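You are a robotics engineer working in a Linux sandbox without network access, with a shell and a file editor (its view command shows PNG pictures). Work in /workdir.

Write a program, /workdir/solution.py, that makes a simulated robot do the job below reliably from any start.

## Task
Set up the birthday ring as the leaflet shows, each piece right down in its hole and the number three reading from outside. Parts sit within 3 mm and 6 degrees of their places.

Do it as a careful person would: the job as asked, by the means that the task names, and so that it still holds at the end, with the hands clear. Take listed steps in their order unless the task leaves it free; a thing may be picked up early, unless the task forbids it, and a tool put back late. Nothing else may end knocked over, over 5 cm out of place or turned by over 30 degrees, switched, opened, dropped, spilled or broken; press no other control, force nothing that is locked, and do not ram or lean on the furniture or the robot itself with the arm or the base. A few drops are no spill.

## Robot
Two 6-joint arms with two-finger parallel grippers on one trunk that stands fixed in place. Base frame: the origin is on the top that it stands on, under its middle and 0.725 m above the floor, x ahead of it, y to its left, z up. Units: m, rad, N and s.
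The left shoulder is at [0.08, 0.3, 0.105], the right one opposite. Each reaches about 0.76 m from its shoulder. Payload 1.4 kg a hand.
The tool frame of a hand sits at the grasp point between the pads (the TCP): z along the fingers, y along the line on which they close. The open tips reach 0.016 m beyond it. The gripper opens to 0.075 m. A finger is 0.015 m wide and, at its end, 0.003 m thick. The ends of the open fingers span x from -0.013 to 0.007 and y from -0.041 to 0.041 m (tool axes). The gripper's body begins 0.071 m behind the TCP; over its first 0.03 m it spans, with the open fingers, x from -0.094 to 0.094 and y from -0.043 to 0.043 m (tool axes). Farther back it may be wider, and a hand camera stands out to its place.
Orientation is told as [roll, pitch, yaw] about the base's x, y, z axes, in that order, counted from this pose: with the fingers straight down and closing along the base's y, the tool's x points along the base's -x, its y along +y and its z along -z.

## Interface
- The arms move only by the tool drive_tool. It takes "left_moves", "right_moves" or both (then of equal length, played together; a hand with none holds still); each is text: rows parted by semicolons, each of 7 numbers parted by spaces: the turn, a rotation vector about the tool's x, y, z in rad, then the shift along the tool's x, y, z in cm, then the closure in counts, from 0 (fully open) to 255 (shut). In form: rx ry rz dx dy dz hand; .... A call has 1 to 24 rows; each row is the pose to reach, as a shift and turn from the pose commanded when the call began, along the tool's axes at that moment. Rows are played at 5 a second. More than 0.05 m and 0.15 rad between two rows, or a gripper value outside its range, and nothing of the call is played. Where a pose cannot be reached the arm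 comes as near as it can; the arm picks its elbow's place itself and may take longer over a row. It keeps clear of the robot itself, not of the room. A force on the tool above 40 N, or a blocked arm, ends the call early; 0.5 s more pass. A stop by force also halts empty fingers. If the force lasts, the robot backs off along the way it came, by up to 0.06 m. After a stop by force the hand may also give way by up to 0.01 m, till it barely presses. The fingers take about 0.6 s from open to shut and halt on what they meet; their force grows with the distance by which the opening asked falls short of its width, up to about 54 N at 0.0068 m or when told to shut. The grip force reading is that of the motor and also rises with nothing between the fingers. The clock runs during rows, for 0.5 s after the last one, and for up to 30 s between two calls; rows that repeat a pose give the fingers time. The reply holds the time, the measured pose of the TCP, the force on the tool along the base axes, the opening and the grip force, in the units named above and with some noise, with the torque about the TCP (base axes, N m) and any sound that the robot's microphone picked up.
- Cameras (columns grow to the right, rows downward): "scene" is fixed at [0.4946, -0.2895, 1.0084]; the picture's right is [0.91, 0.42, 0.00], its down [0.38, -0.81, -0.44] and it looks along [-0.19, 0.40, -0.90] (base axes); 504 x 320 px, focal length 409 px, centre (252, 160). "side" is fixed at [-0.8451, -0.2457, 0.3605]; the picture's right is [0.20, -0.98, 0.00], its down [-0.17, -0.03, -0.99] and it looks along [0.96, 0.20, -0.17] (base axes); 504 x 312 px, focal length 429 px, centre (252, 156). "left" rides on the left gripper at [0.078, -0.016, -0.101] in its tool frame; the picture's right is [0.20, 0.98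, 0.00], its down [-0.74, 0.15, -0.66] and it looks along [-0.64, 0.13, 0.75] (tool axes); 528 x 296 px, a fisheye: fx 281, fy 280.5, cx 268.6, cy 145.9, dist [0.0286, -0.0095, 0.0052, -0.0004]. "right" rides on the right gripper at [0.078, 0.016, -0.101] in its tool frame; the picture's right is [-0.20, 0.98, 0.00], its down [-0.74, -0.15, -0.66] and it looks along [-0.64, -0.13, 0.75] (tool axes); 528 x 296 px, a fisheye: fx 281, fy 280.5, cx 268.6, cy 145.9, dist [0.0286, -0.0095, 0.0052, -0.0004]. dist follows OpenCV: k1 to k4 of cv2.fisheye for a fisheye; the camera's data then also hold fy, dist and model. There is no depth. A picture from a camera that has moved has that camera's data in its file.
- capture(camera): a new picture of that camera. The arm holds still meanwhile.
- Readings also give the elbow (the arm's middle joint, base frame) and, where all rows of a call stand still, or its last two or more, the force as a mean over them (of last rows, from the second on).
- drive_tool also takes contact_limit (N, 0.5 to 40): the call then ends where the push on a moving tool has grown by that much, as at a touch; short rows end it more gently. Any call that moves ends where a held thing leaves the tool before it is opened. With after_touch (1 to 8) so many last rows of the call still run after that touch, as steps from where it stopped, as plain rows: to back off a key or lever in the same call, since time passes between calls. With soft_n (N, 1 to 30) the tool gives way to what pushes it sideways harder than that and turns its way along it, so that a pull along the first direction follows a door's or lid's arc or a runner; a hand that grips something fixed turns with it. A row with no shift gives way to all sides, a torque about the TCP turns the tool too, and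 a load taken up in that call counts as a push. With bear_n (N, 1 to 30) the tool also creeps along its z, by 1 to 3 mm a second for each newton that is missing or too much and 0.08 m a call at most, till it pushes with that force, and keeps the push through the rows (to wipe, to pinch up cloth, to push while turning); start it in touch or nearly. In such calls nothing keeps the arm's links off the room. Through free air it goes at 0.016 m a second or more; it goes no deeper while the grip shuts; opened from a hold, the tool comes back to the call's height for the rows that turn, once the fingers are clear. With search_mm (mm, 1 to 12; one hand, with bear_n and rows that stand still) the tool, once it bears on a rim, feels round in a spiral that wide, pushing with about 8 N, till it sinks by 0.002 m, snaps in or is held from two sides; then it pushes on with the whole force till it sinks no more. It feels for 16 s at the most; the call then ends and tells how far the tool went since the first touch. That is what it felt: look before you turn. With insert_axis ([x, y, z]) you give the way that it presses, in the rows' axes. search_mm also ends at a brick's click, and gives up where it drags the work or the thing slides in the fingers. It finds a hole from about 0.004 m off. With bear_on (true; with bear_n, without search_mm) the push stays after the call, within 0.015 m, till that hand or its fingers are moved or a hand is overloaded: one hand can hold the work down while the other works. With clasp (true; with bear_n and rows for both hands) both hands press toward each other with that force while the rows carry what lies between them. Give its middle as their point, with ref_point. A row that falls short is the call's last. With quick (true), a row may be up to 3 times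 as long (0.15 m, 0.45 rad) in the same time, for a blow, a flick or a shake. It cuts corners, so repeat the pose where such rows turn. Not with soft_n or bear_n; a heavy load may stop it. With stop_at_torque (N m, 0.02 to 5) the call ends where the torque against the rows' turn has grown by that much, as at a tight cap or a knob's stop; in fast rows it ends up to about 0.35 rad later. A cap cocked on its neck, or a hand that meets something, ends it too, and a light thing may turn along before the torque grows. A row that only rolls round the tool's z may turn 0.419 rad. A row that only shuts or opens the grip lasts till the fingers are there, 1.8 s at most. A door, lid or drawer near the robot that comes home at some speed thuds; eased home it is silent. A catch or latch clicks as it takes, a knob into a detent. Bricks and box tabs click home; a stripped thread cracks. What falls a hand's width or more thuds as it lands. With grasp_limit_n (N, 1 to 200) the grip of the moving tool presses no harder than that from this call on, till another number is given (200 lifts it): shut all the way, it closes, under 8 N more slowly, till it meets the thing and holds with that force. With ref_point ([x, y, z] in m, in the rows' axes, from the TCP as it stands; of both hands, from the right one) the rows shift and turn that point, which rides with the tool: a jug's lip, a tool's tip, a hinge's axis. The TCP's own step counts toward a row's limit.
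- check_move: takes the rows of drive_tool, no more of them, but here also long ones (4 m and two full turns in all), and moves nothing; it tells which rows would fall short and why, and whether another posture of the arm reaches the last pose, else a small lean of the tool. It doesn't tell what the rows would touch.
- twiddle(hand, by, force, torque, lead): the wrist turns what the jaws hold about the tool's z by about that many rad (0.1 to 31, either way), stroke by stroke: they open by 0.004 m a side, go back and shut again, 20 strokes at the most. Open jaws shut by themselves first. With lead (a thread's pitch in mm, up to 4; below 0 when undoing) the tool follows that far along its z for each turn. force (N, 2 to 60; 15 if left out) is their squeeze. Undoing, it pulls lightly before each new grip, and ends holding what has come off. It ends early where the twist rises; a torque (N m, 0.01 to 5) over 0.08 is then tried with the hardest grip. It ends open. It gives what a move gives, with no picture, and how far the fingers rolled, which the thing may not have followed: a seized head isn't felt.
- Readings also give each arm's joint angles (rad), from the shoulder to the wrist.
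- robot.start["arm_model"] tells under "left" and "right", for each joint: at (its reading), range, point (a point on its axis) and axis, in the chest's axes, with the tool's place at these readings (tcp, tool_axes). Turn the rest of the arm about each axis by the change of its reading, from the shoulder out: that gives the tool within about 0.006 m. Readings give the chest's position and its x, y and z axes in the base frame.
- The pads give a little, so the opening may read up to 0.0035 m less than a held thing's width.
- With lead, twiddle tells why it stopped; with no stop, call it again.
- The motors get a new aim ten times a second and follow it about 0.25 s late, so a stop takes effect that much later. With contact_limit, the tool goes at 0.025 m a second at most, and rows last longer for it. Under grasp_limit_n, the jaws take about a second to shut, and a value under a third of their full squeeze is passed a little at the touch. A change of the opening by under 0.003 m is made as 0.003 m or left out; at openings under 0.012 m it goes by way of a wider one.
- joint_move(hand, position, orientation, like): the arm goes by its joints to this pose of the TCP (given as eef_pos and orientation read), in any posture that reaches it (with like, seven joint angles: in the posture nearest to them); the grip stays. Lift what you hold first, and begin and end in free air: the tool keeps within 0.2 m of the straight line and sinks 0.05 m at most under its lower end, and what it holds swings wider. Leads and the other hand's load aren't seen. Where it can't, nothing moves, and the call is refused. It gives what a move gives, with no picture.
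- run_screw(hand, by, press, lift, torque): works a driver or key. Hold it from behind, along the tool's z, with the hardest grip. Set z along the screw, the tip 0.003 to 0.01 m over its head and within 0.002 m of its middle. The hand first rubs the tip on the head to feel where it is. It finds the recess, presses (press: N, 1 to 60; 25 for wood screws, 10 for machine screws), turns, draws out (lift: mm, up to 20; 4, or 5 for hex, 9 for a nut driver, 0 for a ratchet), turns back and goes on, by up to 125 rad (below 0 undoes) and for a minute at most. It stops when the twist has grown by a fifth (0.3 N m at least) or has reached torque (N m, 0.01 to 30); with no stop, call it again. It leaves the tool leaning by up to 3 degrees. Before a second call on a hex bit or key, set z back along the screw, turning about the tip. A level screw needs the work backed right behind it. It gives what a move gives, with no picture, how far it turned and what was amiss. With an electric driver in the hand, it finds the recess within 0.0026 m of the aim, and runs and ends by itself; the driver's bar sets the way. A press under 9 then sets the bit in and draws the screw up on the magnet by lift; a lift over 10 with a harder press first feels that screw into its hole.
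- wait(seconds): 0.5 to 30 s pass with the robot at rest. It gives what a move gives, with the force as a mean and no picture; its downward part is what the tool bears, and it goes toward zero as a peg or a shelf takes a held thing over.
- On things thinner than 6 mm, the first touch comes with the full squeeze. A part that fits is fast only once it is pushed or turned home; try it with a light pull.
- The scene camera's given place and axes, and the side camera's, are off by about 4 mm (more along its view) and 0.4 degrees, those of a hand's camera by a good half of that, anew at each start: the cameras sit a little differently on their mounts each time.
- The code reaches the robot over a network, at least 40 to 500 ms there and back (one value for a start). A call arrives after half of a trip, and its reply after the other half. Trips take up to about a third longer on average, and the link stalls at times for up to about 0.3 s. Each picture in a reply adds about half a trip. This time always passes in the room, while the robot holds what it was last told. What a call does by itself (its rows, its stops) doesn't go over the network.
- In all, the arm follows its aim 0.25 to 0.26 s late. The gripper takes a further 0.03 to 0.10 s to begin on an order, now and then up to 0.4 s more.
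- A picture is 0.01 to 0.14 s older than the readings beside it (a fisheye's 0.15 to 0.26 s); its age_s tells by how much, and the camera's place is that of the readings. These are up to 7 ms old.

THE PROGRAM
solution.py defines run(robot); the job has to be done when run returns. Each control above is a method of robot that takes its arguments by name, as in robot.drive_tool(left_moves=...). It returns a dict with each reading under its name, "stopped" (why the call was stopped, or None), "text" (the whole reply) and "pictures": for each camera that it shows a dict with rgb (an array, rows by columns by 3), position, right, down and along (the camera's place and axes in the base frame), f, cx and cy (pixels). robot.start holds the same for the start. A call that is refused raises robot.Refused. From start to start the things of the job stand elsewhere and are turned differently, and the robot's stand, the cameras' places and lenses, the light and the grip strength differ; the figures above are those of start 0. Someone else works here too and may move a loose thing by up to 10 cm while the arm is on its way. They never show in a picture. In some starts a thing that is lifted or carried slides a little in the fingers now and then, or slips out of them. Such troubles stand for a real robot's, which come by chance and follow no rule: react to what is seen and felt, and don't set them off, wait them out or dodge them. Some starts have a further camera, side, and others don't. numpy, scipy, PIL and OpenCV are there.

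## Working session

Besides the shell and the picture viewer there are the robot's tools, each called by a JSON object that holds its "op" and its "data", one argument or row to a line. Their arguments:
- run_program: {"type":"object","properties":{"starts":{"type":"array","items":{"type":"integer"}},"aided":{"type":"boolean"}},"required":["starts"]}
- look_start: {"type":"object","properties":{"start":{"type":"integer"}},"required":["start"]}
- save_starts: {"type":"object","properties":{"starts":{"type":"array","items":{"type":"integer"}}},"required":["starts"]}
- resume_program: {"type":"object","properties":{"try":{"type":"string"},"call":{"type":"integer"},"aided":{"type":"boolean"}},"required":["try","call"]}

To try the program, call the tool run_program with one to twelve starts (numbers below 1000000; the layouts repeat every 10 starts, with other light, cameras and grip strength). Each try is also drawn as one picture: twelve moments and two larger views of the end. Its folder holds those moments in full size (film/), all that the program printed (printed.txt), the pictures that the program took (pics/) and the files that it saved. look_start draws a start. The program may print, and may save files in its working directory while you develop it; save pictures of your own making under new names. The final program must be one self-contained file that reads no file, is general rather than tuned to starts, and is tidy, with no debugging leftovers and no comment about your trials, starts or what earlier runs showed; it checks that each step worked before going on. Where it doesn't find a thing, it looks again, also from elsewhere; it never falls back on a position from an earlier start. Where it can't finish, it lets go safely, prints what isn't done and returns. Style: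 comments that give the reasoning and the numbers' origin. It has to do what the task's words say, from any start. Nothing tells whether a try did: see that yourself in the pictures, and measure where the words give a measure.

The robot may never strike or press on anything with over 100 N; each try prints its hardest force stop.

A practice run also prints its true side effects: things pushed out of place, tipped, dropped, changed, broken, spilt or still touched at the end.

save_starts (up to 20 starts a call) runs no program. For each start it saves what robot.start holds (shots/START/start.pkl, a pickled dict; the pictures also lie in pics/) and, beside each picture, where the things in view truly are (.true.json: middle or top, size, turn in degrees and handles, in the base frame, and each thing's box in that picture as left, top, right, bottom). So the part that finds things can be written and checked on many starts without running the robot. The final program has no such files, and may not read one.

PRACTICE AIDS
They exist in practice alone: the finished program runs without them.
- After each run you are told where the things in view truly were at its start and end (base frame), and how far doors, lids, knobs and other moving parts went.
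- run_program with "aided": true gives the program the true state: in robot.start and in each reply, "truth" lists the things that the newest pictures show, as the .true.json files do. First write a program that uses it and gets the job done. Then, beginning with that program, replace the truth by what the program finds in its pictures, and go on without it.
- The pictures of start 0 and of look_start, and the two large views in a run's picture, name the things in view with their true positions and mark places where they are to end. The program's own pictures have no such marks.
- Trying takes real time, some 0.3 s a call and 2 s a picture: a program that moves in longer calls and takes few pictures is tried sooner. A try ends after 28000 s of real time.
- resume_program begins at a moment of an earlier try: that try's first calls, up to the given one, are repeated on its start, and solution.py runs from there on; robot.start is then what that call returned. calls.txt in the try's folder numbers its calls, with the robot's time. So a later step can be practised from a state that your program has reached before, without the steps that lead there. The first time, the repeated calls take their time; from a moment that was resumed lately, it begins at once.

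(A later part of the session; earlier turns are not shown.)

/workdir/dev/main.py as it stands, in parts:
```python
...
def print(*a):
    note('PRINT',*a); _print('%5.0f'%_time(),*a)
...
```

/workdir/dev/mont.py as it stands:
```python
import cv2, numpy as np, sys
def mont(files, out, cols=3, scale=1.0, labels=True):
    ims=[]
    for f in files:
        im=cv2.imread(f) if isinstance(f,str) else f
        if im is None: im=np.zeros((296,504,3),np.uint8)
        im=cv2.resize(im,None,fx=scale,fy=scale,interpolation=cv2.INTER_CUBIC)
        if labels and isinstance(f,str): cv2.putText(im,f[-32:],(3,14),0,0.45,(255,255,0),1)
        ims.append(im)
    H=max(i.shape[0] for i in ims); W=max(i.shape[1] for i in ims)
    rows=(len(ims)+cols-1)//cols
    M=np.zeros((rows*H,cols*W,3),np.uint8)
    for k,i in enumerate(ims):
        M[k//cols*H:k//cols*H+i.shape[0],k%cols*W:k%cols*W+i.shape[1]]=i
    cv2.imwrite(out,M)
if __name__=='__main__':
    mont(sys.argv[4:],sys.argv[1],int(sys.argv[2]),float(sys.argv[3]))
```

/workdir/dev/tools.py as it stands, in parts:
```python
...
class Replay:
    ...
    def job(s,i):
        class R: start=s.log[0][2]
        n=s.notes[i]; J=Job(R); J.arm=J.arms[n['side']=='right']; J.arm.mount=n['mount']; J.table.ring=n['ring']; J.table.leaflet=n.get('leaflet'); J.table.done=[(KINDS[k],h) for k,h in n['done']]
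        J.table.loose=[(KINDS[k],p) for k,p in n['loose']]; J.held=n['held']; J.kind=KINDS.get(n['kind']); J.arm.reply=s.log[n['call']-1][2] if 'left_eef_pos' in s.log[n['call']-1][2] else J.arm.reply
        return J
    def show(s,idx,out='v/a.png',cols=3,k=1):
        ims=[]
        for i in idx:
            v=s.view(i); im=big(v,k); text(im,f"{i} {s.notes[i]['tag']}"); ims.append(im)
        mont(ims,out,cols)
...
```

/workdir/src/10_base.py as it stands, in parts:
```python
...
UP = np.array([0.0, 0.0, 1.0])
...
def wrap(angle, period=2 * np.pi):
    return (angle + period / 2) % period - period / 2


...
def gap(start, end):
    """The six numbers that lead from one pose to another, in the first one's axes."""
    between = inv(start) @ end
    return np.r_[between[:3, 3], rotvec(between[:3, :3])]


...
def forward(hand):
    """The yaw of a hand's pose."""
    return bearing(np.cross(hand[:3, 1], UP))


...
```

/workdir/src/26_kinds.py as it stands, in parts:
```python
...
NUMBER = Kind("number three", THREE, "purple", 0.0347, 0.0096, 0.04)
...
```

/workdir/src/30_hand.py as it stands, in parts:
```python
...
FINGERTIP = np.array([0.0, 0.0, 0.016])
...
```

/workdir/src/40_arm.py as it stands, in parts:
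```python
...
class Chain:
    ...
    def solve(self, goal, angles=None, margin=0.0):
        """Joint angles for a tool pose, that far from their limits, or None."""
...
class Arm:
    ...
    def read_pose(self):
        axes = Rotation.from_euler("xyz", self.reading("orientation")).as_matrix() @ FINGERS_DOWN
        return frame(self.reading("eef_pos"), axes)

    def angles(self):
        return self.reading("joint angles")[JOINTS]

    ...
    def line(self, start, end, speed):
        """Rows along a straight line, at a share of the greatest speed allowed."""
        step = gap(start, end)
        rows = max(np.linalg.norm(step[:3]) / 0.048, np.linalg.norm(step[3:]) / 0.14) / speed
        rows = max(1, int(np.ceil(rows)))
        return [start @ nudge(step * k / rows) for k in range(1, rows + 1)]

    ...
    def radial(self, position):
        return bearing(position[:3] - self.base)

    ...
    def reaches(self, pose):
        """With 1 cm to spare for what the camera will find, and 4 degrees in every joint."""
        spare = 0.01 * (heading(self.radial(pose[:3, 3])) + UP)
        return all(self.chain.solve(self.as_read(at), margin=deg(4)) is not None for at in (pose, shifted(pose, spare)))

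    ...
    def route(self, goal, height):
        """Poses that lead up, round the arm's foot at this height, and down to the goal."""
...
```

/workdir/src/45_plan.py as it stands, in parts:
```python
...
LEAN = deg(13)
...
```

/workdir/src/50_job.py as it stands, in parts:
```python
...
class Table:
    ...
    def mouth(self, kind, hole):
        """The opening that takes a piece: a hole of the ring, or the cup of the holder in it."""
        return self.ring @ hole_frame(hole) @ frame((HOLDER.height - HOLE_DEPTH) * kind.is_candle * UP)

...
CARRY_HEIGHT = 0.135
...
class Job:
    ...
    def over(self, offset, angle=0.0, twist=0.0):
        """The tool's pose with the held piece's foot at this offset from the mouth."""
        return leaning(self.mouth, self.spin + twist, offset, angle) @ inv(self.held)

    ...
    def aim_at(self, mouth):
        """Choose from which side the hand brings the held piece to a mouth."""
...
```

```bash
cd /workdir && cat src/10_base.py src/20_ring.py src/28_find.py src/30_hand.py
```

```text
from itertools import product

import cv2
import numpy as np
from scipy.spatial import ConvexHull, cKDTree
from scipy.spatial.transform import Rotation

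UP = np.array([0.0, 0.0, 1.0])
deg = np.radians


class Trouble(Exception):
    """A step did not work; the text says what was seen or felt."""


class OutOfReach(Trouble):
    """The arm could not follow a move, but has touched nothing."""


# ---------------------------------------------------------------- geometry

def rot(vector):
    return cv2.Rodrigues(np.asarray(vector, float))[0]


def rotvec(matrix):
    return Rotation.from_matrix(matrix).as_rotvec()


def unit(v):
    return v / np.maximum(np.linalg.norm(v, axis=-1, keepdims=True), 1e-12)


def wrap(angle, period=2 * np.pi):
    return (angle + period / 2) % period - period / 2


def heading(angle):
    return np.array([np.cos(angle), np.sin(angle), 0.0])


def bearing(v):
    return np.arctan2(v[1], v[0])


def frame(position, axes=np.eye(3)):
    pose = np.eye(4)
    pose[:3, :3], pose[:3, 3] = axes, position
    return pose


def inv(pose):
    return frame(-pose[:3, :3].T @ pose[:3, 3], pose[:3, :3].T)


def apply(pose, points):
    return points @ pose[:3, :3].T + pose[:3, 3]


def each(poses, points):
    """The points at each of many poses."""
    return points @ poses[:, :3, :3].transpose(0, 2, 1) + poses[:, None, :3, 3]


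def nudge(step):
    """A small motion from its six numbers: the shift, then the turn."""
    return frame(step[:3], rot(step[3:]))


def gap(start, end):
    """The six numbers that lead from one pose to another, in the first one's axes."""
    between = inv(start) @ end
    return np.r_[between[:3, 3], rotvec(between[:3, :3])]


def shifted(pose, by):
    return frame(by) @ pose


def upright(position, yaw=0.0):
    return frame(position, rot(yaw * UP))


def lean(pose):
    """The angle between a pose's z and the vertical."""
    return np.arccos(np.clip(pose[2, 2], -1, 1))


FINGERS_DOWN = np.diag([-1.0, 1.0, -1.0])


def hand_pose(position, yaw, tilt):
    """Fingers down and swung forward by tilt; forward is yaw, the camera is behind."""
    return frame(position, rot(yaw * UP) @ rot([0, -tilt, 0]) @ FINGERS_DOWN)


def forward(hand):
    """The yaw of a hand's pose."""
    return bearing(np.cross(hand[:3, 1], UP))


# ---------------------------------------------------------------- pictures

class View:
    """One picture with its lens and the best known pose of its camera."""

    def __init__(self, picture):
        self.lens = picture
        axes = np.array([picture["right"], picture["down"], picture["along"]]).T
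        self.pose = frame(picture["position"], Rotation.from_matrix(axes).as_matrix())
        self.rgb = np.ascontiguousarray(picture["rgb"])
        self.height, self.width = self.rgb.shape[:2]
        # A lens blurs light, not grey values: edges keep their place only in linear light.
        self.light = cv2.GaussianBlur((self.rgb / np.float32(255)) ** 2.2, (0, 0), 0.6)
        self.tints = tint_maps(self.rgb)
        self.free = np.ones((self.height, self.width), bool)     # not hidden by the hand
        self.fisheye = picture.get("model") == "fisheye"
        self.focal = np.array([picture["f"], picture.get("fy", picture["f"])])
        self.centre = np.array([picture["cx"], picture["cy"]]) - 0.5

    def bend(self, angle):
        k, square = self.lens["dist"], angle * angle
        return angle * (1 + square * (k[0] + square * (k[1] + square * (k[2] + square * k[3]))))

    def pixel(self, local):
        """Pixels of points given in the camera's own axes."""
        if self.fisheye:
            radius = np.maximum(np.hypot(local[..., 0], local[..., 1]), 1e-9)
            scale = self.bend(np.minimum(np.arctan2(radius, local[..., 2]), 1.6)) / radius
        else:
            scale = 1 / np.maximum(local[..., 2], 1e-3)
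        return local[..., :2] * scale[..., None] * self.focal + self.centre

    def project(self, points):
        return self.pixel(apply(inv(self.pose), points))

    def on_level(self, pixels, height):
        """Where the rays through these pixels meet a level plane."""
        flat = (np.asarray(pixels, float) - self.centre) / self.focal
        if self.fisheye:
            radius = np.maximum(np.linalg.norm(flat, axis=-1, keepdims=True), 1e-9)
            angle = radius.copy()
            for _ in range(4):
                angle += radius - self.bend(angle)
            ray = np.concatenate([flat / radius * np.sin(angle), np.cos(angle)], -1)
        else:
            ray = np.concatenate([flat, np.ones_like(flat[..., :1])], -1)
        ray = ray @ self.pose[:3, :3].T
        eye = self.pose[:3, 3]
        return eye + ray * (height - eye[2]) / np.minimum(ray[..., 2:], -1e-3)

    def shows(self, pixels, free=None):
        column, row = np.round(pixels[..., 0]).astype(int), np.round(pixels[..., 1]).astype(int)
        inside = (column > 1) & (column < self.width - 2) & (row > 1) & (row < self.height - 2)
        free = self.free if free is None else free
        return inside & free[row.clip(0, self.height - 1), column.clip(0, self.width - 1)]


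def sample(image, pixels):
    """Bilinear values of a picture at a two-dimensional array of pixels."""
    return cv2.remap(image, pixels.astype(np.float32), None, cv2.INTER_LINEAR,
                     borderMode=cv2.BORDER_REPLICATE)


def hull_mask(view, pixel_sets, grow=0):
    """The pixels that the convex hulls of these point sets cover."""
    mask = np.zeros((view.height, view.width), np.uint8)
    for pixels in pixel_sets:
        hull = cv2.convexHull(np.round(pixels.clip(-2000, 2000) * 16).astype(np.int32))
        cv2.fillConvexPoly(mask, hull, 1, shift=4)
    if grow:
        mask = cv2.dilate(mask, cv2.getStructuringElement(cv2.MORPH_ELLIPSE, (2 * grow + 1,) * 2))
    return mask > 0


def profiles(view, pixels, normals, reach):
    """Colours across an outline, at half-pixel steps from inside to outside."""
    steps = np.arange(-reach - 1.5, reach + 1.51, 0.5)
    line = pixels[:, None] + steps[None, :, None] * normals[:, None]
    along = np.c_[-normals[:, 1], normals[:, 0]][:, None] * 0.7
    return steps, sum(sample(view.light, line + k * along) for k in (-1, 0, 1)) / 3


def peak(steps, strength, rank=None):
    """Place (to a fraction of a step) and height of each row's best local maximum."""
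    middle = strength[:, 1:-1]
    is_peak = (middle >= strength[:, :-2]) & (middle >= strength[:, 2:])
    rank = middle if rank is None else rank[:, 1:-1]
    best = np.argmax(np.where(is_peak, rank, -np.inf), axis=1)
    rows = np.arange(len(best))
    a, b, c = (strength[rows, best + k] for k in range(3))
    fraction = np.clip(0.5 * (a - c) / np.minimum(a - 2 * b + c, -1e-9), -1, 1)
    return steps[best + 1] + 0.5 * fraction, np.where(is_peak[rows, best], b, 0.0)


# Edge errors run along an outline together, so an edge point counts as this uncertain (px),
# about three times its own scatter.
EDGE_NOISE = 0.6


def fit_to_edges(view, pose, points, edges, normals, prior, stiffness, tolerance):
    """Move a body's pose (camera axes) till its outline points lie on the edges found.

    The prior pose pulls with the given 6 x 6 information. Gives the pose, what the edges
    alone tell about it (information) and the remaining distances in pixels.
    """
    def distances(at):
        return np.sum((view.pixel(apply(at, points)) - edges) * normals, axis=1)

    information = np.zeros((6, 6))
    for _ in range(4):
        miss = distances(pose)
        slope = np.array([distances(pose @ nudge(1e-5 * e)) - miss for e in np.eye(6)]).T / 1e-5
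        weight = 1 / (1 + (miss / tolerance) ** 2) / max(EDGE_NOISE, tolerance) ** 2
        information = slope.T @ (slope * weight[:, None])
        pull = slope.T @ (weight * miss) + stiffness @ gap(prior, pose)
        pose = pose @ nudge(-np.linalg.solve(information + stiffness, pull))
    return pose, information, distances(pose)


def spread(*sigmas):
    """Information matrix of independent uncertainties."""
    return np.diag(1 / np.array(sigmas, float) ** 2)


def about(point, information):
    """The same information, where it was meant for shifts of this point and turns about it."""
    lever = np.eye(6)
    lever[:3, 3:] = -np.cross(np.eye(3), point)
    return lever.T @ information @ lever


# ---------------------------------------------------------------- the ring
# Measured from close pictures (m). The ring's frame lies on the table under its middle,
# with hole 0 on its x axis and the numbers running anticlockwise.

RING_OUTER, RING_INNER, RING_TOP, RING_BEVEL = 0.112, 0.058, 0.019, 0.003
HOLE_CIRCLE, HOLE_RADIUS = 0.085, 0.0085


def hole_frame(number):
    """A hole's mouth in the ring's frame; its x points out of the ring."""
    angle = number * np.pi / 3
    return upright(HOLE_CIRCLE * heading(angle) + RING_TOP * UP, angle)


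def circle(count):
    angle = np.arange(count) * 2 * np.pi / count
    return np.c_[np.cos(angle), np.sin(angle), np.zeros(count)]


def ring_outline(eye, holes):
    """Edge points of the top face as seen from eye, their normals out of the wood, and
    which of them belong to holes."""
    outer, inner, small = circle(180), circle(120), circle(24)
    rim = RING_OUTER * outer + RING_TOP * UP
    # The 45 degree bevel shows its lower edge, unless the view over it is flatter than that.
    steep = np.sum((rim - eye) * outer, axis=1) < eye[2] - RING_TOP
    rim -= RING_BEVEL * np.where(steep[:, None], UP, outer)
    points = [rim, RING_INNER * inner + RING_TOP * UP]
    points += [hole_frame(n)[:3, 3] + HOLE_RADIUS * small for n in holes]
    normals = np.vstack([outer, -inner] + [-small] * len(holes))
    return np.vstack(points), normals, np.arange(len(normals)) >= len(outer) + len(inner)


def image_normals(view, pose, points, normals):
    """Pixels of points on level edges, and the edges' normals in the picture."""
    pixels = view.pixel(apply(pose, points))
    along = unit(view.pixel(apply(pose, points + 1e-4 * np.cross(normals, UP))) - pixels)
    across = np.c_[-along[:, 1], along[:, 0]]
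    outward = view.pixel(apply(pose, points + 1e-4 * normals)) - pixels
    return pixels, across * np.sign(np.sum(outward * across, axis=1))[:, None]


def ring_edges(view, pose, holes, free, reach):
    """Outline points in view, the edges found across them, their normals and whether each
    edge is clear."""
    points, normals, in_hole = ring_outline(inv(pose)[:3, 3], holes)
    pixels, across = image_normals(view, pose, points, normals)
    seen = view.shows(pixels, free)
    if seen.sum() < 8:
        return points[:0], pixels[:0], across[:0], seen[:0]
    points, pixels, across, in_hole = points[seen], pixels[seen], across[seen], in_hole[seen]
    steps, colours = profiles(view, pixels, across, reach)
    change = (colours[:, 4:] - colours[:, :-4]) / (colours.mean(axis=1, keepdims=True) + 0.05)
    # Holes are darker than the wood. The rims may be as bright as the table, but are redder.
    darker, redder = -change.mean(axis=2), change[..., 2] - change[..., 0]
    offset, strength = peak(steps[2:-2], np.where(in_hole[:, None], darker, np.hypot(darker, 2 * redder)))
    edges = pixels + offset[:, None] * across
    return points, edges, across, (strength > 0.12) & view.shows(edges, free)


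# ---------------------------------------------------------------- finding things in a picture

def ring_centres(view, around, reach, count=3):
    """Places near a point where the picture shows two circles of the ring's radii, best first."""
    step = 0.002
    x, y = np.meshgrid(*[span(reach + RING_OUTER, step)] * 2)
    places = np.dstack([x + around[0], y + around[1], np.full_like(x, RING_TOP)])
    pixels = view.project(places)
    level = cv2.GaussianBlur(np.log(sample(view.light, pixels) + 0.02), (0, 0), 0.7)
    # A squared slope keeps an edge's direction but not its sign: the ring is brighter than the
    # table here and darker there. Straight grain cancels out round a circle.
    edge = ((cv2.Sobel(level, -1, 1, 0) + 1j * cv2.Sobel(level, -1, 0, 1)) ** 2).sum(axis=2)
    edge *= view.shows(pixels) / (np.abs(edge) + 1.0)
    x, y = np.meshgrid(*[span(RING_OUTER + 3 * step, step)] * 2)
    score = 1.0
    for radius in (RING_INNER, RING_OUTER - RING_BEVEL / 2):
        band = np.exp(-0.5 * ((np.hypot(x, y) - radius) / step) ** 2)
        kernel = band * np.exp(2j * np.arctan2(y, x)) / band.sum()
        score = score * (cv2.filter2D(edge.real, -1, kernel.real, borderType=cv2.BORDER_CONSTANT)
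                         + cv2.filter2D(edge.imag, -1, kernel.imag, borderType=cv2.BORDER_CONSTANT)).clip(0)
    peaks = np.argwhere((score == cv2.dilate(score, np.ones((15, 15)))) & (score > 0.004))
    peaks = peaks[np.argsort(-score[tuple(peaks.T)])[:count]]
    return [places[row, column] * [1, 1, 0] for row, column in peaks]


def ring_turn(view, ring, reach, empty, seated):
    """The ring turned about its middle, as little as will do, till the empty holes lie on dark
    spots and the seated pieces on their colours; and how well they do, from 0 to 1."""
    angles = span(reach, deg(1))
    turns = np.array([upright([0, 0, 0], angle) for angle in angles])
    poses = inv(view.pose) @ ring @ turns
    scores = [colour_cover(view, kind.seated, kind.colour, poses @ seat, view.free) for kind, seat in seated]
    spots = np.vstack([0.5 * HOLE_RADIUS * circle(12), 1.6 * HOLE_RADIUS * circle(12)])
    for number in empty:
        pixels = view.pixel(each(poses @ hole_frame(number), spots))
        light = sample(view.light, pixels).mean(axis=2)
        darker = 1 - light[:, :12].mean(axis=1) / (np.median(light[:, 12:], axis=1) + 0.02)
        scores.append(np.where(view.shows(pixels[:, :12]).all(axis=1), (darker / 0.7).clip(0, 1), 0.25))
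    score = np.mean(scores, axis=0) - 0.15 * np.abs(angles)
    return ring @ turns[np.argmax(score)], score.max()


def match(view, shape, colour, pose):
    """How well a shape at this pose (camera axes) and a patch of its colour cover each other,
    from 0 to 1. Colour just outside the outline counts against it, as in a bigger thing."""
    mask = shape.mask(view, pose, coloured_only=True)
    area = mask.sum()
    if area < 12 or view.shows(view.pixel(apply(pose, shape.core))).mean() < 0.6:
        return 0.0
    left, top, width, height = cv2.boundingRect(mask.astype(np.uint8))
    margin = 2 + 0.4 * np.sqrt(area)
    window = np.s_[max(0, int(top - margin)):int(top + height + margin) + 1,
                   max(0, int(left - margin)):int(left + width + margin) + 1]
    inside, free = mask[window], view.free[window]
    near = cv2.distanceTransform((~inside).astype(np.uint8), cv2.DIST_L2, 3) < margin
    tint = (2 * view.tints[colour][window] - 0.3).clip(0, 1) * free
    return tint[inside].sum() / ((inside & free).sum() + tint[near & ~inside].sum())


def patches(view, colour):
    """Middles and sizes (pixels) of the patches of a colour. Gaps from highlights are closed."""
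    mask = ((view.tints[colour] > 0.4) & view.free).astype(np.uint8)
    mask = cv2.morphologyEx(mask, cv2.MORPH_CLOSE, np.ones((3, 3), np.uint8))
    _, _, stats, middles = cv2.connectedComponentsWithStats(mask)
    return [(middle, area) for middle, area in zip(middles[1:], stats[1:, cv2.CC_STAT_AREA]) if area >= 10]


def laid_over(view, shape, pose, middle):
    """A pose moved over the table till the shape's colour is centred on this pixel."""
    centre = apply(pose, shape.core).mean(axis=0)
    pose = shifted(pose, view.on_level(middle, centre[2]) - centre)
    rows, columns = np.nonzero(shape.mask(view, inv(view.pose) @ pose, coloured_only=True) & view.free)
    if len(rows):
        spots = view.on_level([middle, [columns.mean(), rows.mean()]], centre[2])
        pose = shifted(pose, spots[0] - spots[1])
    return pose


def sightings(view, kind, rests, wanted):
    """(match, pose) for each patch that could be a piece of this kind in one of these resting
    poses, at a place for which wanted(place) holds. The best comes first."""
    found, to_camera = [], inv(view.pose)
    for middle, area in patches(view, kind.colour):
        place = view.on_level(middle, 0.03)
        # Every piece shows about 8 square centimetres of its colour; glare may leave little of it.
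        size = 8e-4 * (view.focal[0] / np.linalg.norm(place - view.pose[:3, 3])) ** 2
        if not wanted(place) or not 0.1 * size < area < 4 * size:
            continue
        tried = []
        for shape, rest in rests:
            pose = laid_over(view, shape, rest, middle)
            tried.append((match(view, shape, kind.colour, to_camera @ pose), pose))
        found.append(max(tried, key=lambda entry: entry[0]))
    return sorted(found, key=lambda entry: -entry[0])


# The leaflet is a board 0.42 m wide that leans back; it faces its -y, with its foot on its x axis.
LEAFLET_WIDTH, LEAFLET_SLOPE = 0.42, np.array([0.0, 0.16, 0.265])


def on_leaflet(across, up):
    return np.array([a * LEAFLET_WIDTH * heading(0) + u * LEAFLET_SLOPE for a, u in product(across, up)])


def find_leaflet(view, ring):
    """The pose of the big white board that faces the ring, or None."""
    inside = on_leaflet(np.linspace(-0.47, 0.47, 9), np.linspace(0.03, 0.97, 7))
    outside = np.vstack([on_leaflet(np.linspace(-0.5, 0.5, 12), [-0.06]), on_leaflet([-0.55, 0.55], np.r_[0:1:6j])])
    # Under any colour cast, paper is far less saturated than the table round the ring.
    top = view.light.max(axis=2)
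    saturation = np.log((top + 0.01) / (view.light.min(axis=2) + 0.01))
    round_ring = view.project(ring[:3, 3] + 0.14 * circle(60))[None]
    white = (4 - 5 * saturation / np.median(sample(saturation, round_ring))).clip(0, 1)
    white *= top > 0.5 * np.median(sample(top, round_ring))
    # The print is closed over; what lies beyond the picture may or may not be white.
    white = cv2.morphologyEx(white, cv2.MORPH_CLOSE, np.ones((7, 7), np.uint8))
    white = np.pad(white[1:-1, 1:-1], 1, constant_values=0.3)
    best_score, best_pose = 0.4, None
    for yaw in deg(np.r_[0:360:5]):
        poses = inv(view.pose) @ upright(ring[:3, 3], yaw) @ grid(np.eye(4), span(0.25, 0.015), 0.3 + span(0.15, 0.01))
        score = sum(sign * sample(white, view.pixel(each(poses, points))).mean(axis=1)
                    for sign, points in ((1, inside), (-0.7, outside)))
        if score.max() > best_score:
            best_score, best_pose = score.max(), view.pose @ poses[np.argmax(score)]
    return best_pose


# ---------------------------------------------------------------- the hand's own shape

FINGERTIP = np.array([0.0, 0.0, 0.016])
HEEL = np.array([0.005, 0.0, 0.016])          # the tip's back corner, the lowest point of a tilted hand
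# Sections of a finger, measured from the hand cameras' pictures (mm, tool axes): z, front and
# back x, and inner and outer face from half the opening.
FINGER = [(16, -7.3, 5, 0.3, 3.3), (-11, -31, 5, 1, 8), (-58.5, -76, 5, 5.2, 28)]


def fingers(opening):
    parts = []
    for side in (1, -1):
        sections = [np.array([[x, side * (500 * opening + y), z] for x in (front, back) for y in (inner, outer)])
                    for z, front, back, inner, outer in FINGER]
        parts += [np.vstack(pair) / 1000 for pair in zip(sections, sections[1:])]
    return Shape(parts)


def rail_mask(view, mount):
    """What the fingers' rail hides along the picture's lower edge."""
    rail = np.array([[x, y, z] for x in (-0.09, 0.0) for y in span(0.075, 0.015) for z in (-0.056, -0.1)])
    return hull_mask(view, [view.pixel(apply(inv(mount), rail))])


def hand_mask(view, mount, opening):
    return fingers(opening).mask(view, inv(mount), grow=3) | rail_mask(view, mount)


def fit_held(view, kind, guess, tool):
    """The pose of the piece in the fingers and the share of its outline on edges; guess and tool
    are poses in the camera's axes. The camera hardly tells a slide from a turn, so the piece
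    counts as unmoved unless another pose suits the picture clearly better."""
    def fit(start, size):
        pinch = apply(inv(start) @ tool, FINGERTIP)
        stiffness = about(pinch, spread(*size * np.array([0.0013, 0.0007, 0.0013, deg(0.8), deg(0.8), deg(0.8)])))
        pose, _, share = fit_shape(view, kind.shape, kind.colour, start, stiffness, view.past_fingers, slide=6)
        count = view.shows(kind.shape.outline(view, pose)[1], view.past_fingers).sum()
        return count * (2 * share - 1), count, share, pose

    unmoved = fit(guess, 1)
    pivots = [tool @ frame(FINGERTIP, rot([0, turn, 0])) @ frame(-FINGERTIP) @ inv(tool) for turn in deg(span(32, 8))]
    moved = max((fit(pivot @ guess @ frame(slide * UP), 2) for pivot, slide in product(pivots, span(0.015, 0.005) - 0.005)),
                key=lambda entry: entry[0])
    note(" alt", unmoved[:3], moved[:3], gap(guess, moved[3])[:3] * 1e3, np.degrees(gap(guess, moved[3])[3:]))
    _, _, share, pose = moved if moved[0] > unmoved[0] + 0.25 * unmoved[1] else unmoved
    return pose, share
```

```bash
cd /workdir && python3 -c "
exec(open('dev/tools.py').read())
R=Replay('019_start54'); R.show([56,57,58,59,60,61,62,64,65],cols=3)
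"
```

```text
(no output)
```

View /workdir/v/a.png

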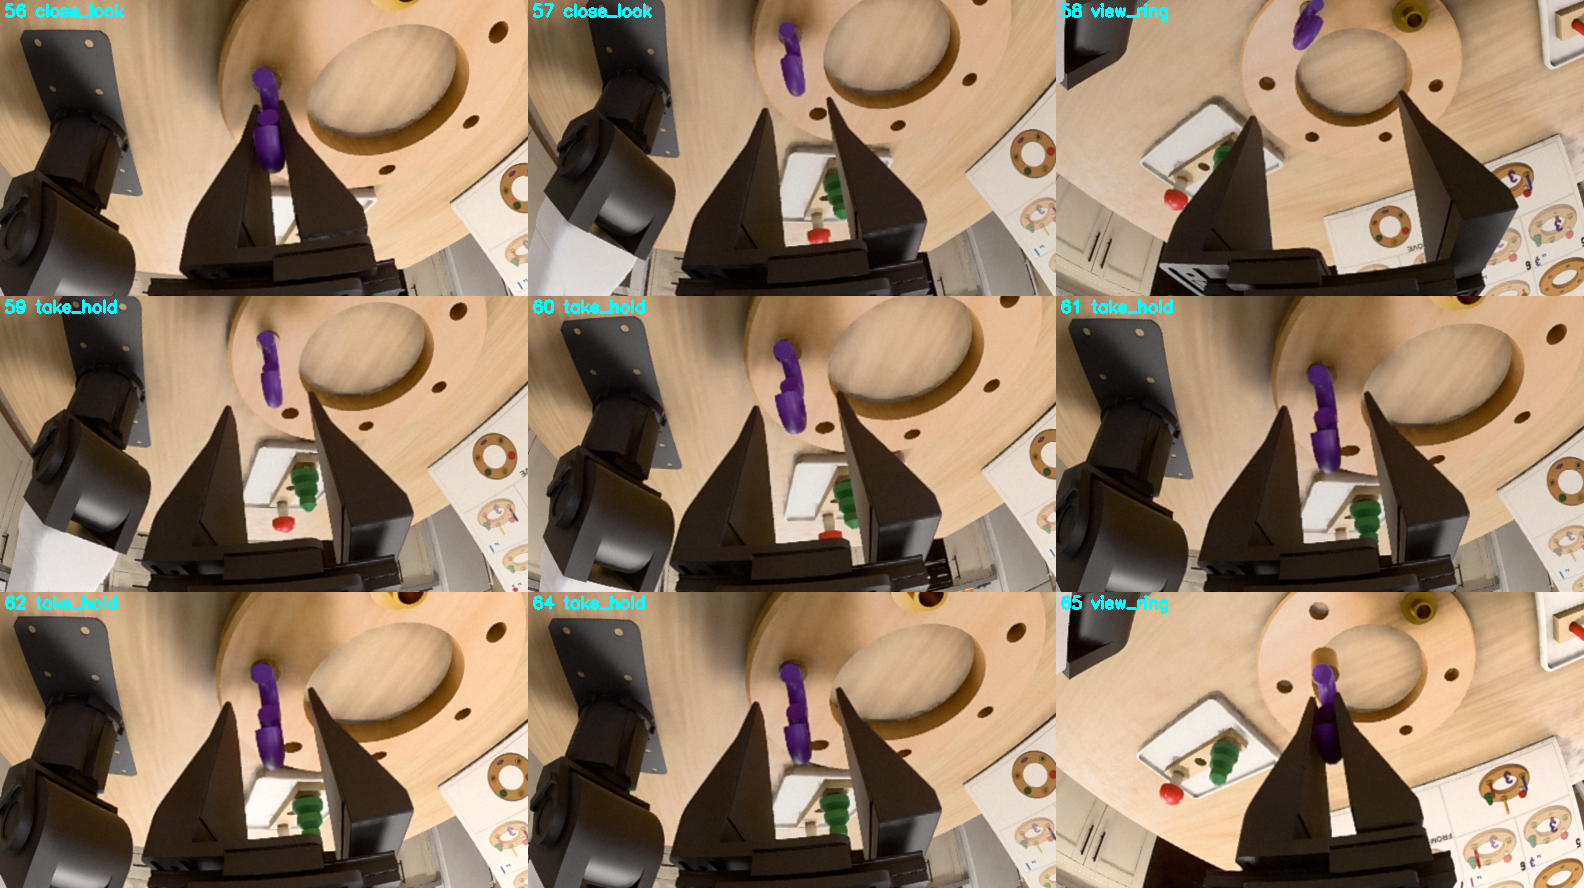

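```bash
cd /workdir && grep -h "pick number three" runs/01[5-8]*/notes.txt | awk '{printf "%.2f\n",$5}' | sort -n | uniq -c | head -20; echo; grep "seat number three" runs/01[5-8]*/notes.txt | awk '{print}' | sed 's/\[/ /g;s/\]/ /g' | awk '{ if ($NF>8 || $NF<-8 || $6<0.7) print}'; ls runs | cut -c1-3 | uniq -c
```

```text
      1 0.83
      3 0.84
      4 0.86
      4 0.87
      9 0.88
      3 0.89
      8 0.90
      7 0.91
      6 0.92
     10 0.93
      4 0.94
      9 0.95
     12 0.96
      5 0.97
      2 0.98
      2 0.99

runs/015_start24/notes.txt:  453 seat number three 1.0  -0.3 -0.2  0.1   -0.1  1.  25.  
runs/015_start24/notes.txt:  457 seat number three 0.96  -0.   0.3 -1.5   -0.1  0.6 25.  
runs/018_start44/notes.txt:  366 seat number three 1.0  -0.8 -0.2  0.6   -0.1  1.  25.5 
runs/018_start44/notes.txt:  370 seat number three 0.95  -0.   0.1 -1.1   -0.1  0.7 24.9 
runs/018_start48/notes.txt:  543 seat number three 0.14   0.1 -2.1 14.6     0.2  -1.1 -76.1 
runs/018_start48/notes.txt:  549 seat number three 0.15  0.1 0.2 1.3   -0.2 -0.1 -3.5 
runs/018_start48/notes.txt:  554 seat number three 0.13   0.2  0.2 -3.7    0.9  0.2 -7.4 
runs/018_start48/notes.txt:  561 seat number three 0.16  -0.3  0.5 -4.1    2.1  0.8 13.6 
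      1 002
      1 003
      3 004
      1 005
      1 006
      1 007
      4 008
      2 009
      2 010
      2 011
      4 012
      4 013
      8 014
     11 015
      4 016
      4 017
     10 018
      6 019
```

```bash
cd /workdir && cat > /tmp/a.py <<'E'
exec(open('dev/tools.py').read())
R=Replay('019_start54')
J=R.job(10); ch=J.arm.chain
print(np.degrees(ch.low),np.degrees(ch.high)); print(ch.axes); print(J.arm.base)
for i,(n,kw,r) in enumerate(R.log):
    if 'time' in r and 806<r['time']<823 and 'right_joint angles' in r:
        J.arm.reply=r; p=J.arm.read_pose()
        print(i,n,round(r['time']),np.degrees(J.arm.angles()),p[:3,3],np.degrees([wrap(forward(p)-J.arm.radial(p[:3,3])), np.arccos(-p[2,2])]), len(kw.get('right_moves','').split(';')))
E
python3 /tmp/a.py
```

```text
[-148.  -88.    2.  -88.    2. -118.] [173. 118. 175.  88. 178. 118.]
[[ 0.    0.    1.  ]
 [-0.    1.    0.  ]
 [-0.    1.    0.  ]
 [-0.    1.    0.  ]
 [-1.   -0.   -0.01]
 [ 0.01  0.01 -1.  ]]
[ 0.06 -0.3   0.  ]
466 drive_tool 806 [ 28.02 -21.08 107.37  81.3   90.18  35.81] [ 0.21 -0.19  0.18] [-43.01  12.44] 24
467 drive_tool 808 [ 28.82 -14.5  110.81  81.42  91.5   42.4 ] [ 0.21 -0.19  0.15] [-50.41   2.74] 5
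469 drive_tool 817 [  0.8  -32.72 116.71  86.8   52.6  -89.32] [ 0.21 -0.23  0.18] [65.77 38.39] 24
470 drive_tool 818 [  0.57 -32.72 116.71  87.38  52.6  -90.01] [ 0.21 -0.23  0.18] [66.3  38.22] 7
471 drive_tool 819 [  1.2  -32.49 116.71  87.38  52.6  -90.13] [ 0.21 -0.23  0.18] [66.3  38.15] 7
472 drive_tool 820 [  1.38 -32.03 116.6   87.38  52.6  -90.18] [ 0.21 -0.23  0.18] [66.5  38.17] 7
473 drive_tool 821 [  2.18 -31.51 116.43  87.49  52.6  -90.41] [ 0.21 -0.23  0.18] [66.93 38.05] 7
474 drive_tool 823 [  2.18 -31.63 116.43  87.49  52.71 -90.41] [ 0.21 -0.23  0.18] [66.83 38.05] 2
```

```bash
cd /workdir && cat > /tmp/a.py <<'E'
exec(open('dev/tools.py').read())
R=Replay('019_start54')
i=[k for k,n in enumerate(R.notes) if n['call']==468][0]
J=R.job(i); ch=J.arm.chain; J.arm.reply=R.log[467][2]; J.held=R.notes[i+1]['held']; J.table.ring=R.notes[i+1]['ring']; J.hole=0
print(gap(np.eye(4),J.held))
J.aim_at(J.table.mouth(NUMBER,0))
a=J.arm
goal=J.over(0.035*UP,LEAN); hang=FINGERTIP[2]+NUMBER.tip
def d(p):
    q=ch.solve(p); print(p[:3,3]*100,np.degrees([wrap(forward(p)-a.radial(p[:3,3])), np.arccos(-p[2,2])]), None if q is None else np.degrees(q), a.reaches(p))
ps=a.route(goal,CARRY_HEIGHT+hang)
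for p in ps: d(p)
print()
for p in a.line(ps[-2],ps[-1],0.8): d(p)
E
python3 /tmp/a.py
```

```text
[ 0.01  0.    0.06 -3.07 -0.18  0.58]
place plan 2.4569119022085446 [ 74.33 173.35]
[ 20.67 -19.04  18.57] [-49.92  12.24] [ 27.4  -21.79 107.7   81.85  89.77  41.25] True
[ 20.77 -19.51  18.57] [-38.1  13.8] [ 29.71 -22.27 107.68  80.94  92.07  32.81] True
[ 20.86 -19.97  18.57] [-26.45  16.34] [ 31.81 -23.86 108.6   79.36  93.85  24.15] True
[ 20.94 -20.44  18.57] [-14.95  19.5 ] [ 33.45 -26.47 110.33  77.23  94.83  15.04] True
[ 21.   -20.9   18.57] [-3.61 23.  ] [ 34.3  -29.97 112.69  74.72  94.64   5.29] True
[ 21.04 -21.35  18.57] [ 7.57 26.73] [ 33.9  -34.15 115.44  72.12  92.81  -5.35] True
[ 21.08 -21.81  18.57] [18.6  30.59] [ 31.55 -38.67 118.3   69.81  88.69 -17.18] True
[ 21.1  -22.26  18.57] [29.46 34.54] [ 26.33 -42.92 120.89  68.42  81.52 -30.73] True
[ 21.11 -22.71  18.57] [40.15 38.55] [ 17.32 -45.88 122.79  69.02  70.74 -46.89] True
[ 21.1  -23.15  18.57] [50.68 42.61] [  4.83 -45.96 123.45  73.4   57.4  -67.21] True
[ 21.09 -23.59  18.57] [61.03 46.69] [ -8.41 -41.69 122.62  83.31  45.45 -93.23] True
[ 21.09 -23.59  10.66] [82.57 34.31] [   2.92  -21.33  127.1    82.4    56.56 -105.2 ] True

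[ 21.09 -23.59  16.99] [65.7  43.46] [ -6.19 -38.04 123.65  83.88  47.58 -96.39] True
[ 21.09 -23.59  15.41] [70.15 40.52] [ -3.92 -34.22 124.66  83.99  49.8  -99.07] True
[ 21.09 -23.59  13.83] [74.43 37.95] [  -1.63  -30.18  125.6    83.73   52.05 -101.39] True
[ 21.09 -23.59  12.24] [78.56 35.85] [   0.65  -25.89  126.43   83.18   54.31 -103.41] True
[ 21.09 -23.59  10.66] [82.57 34.31] [   2.92  -21.33  127.1    82.4    56.56 -105.2 ] True
```

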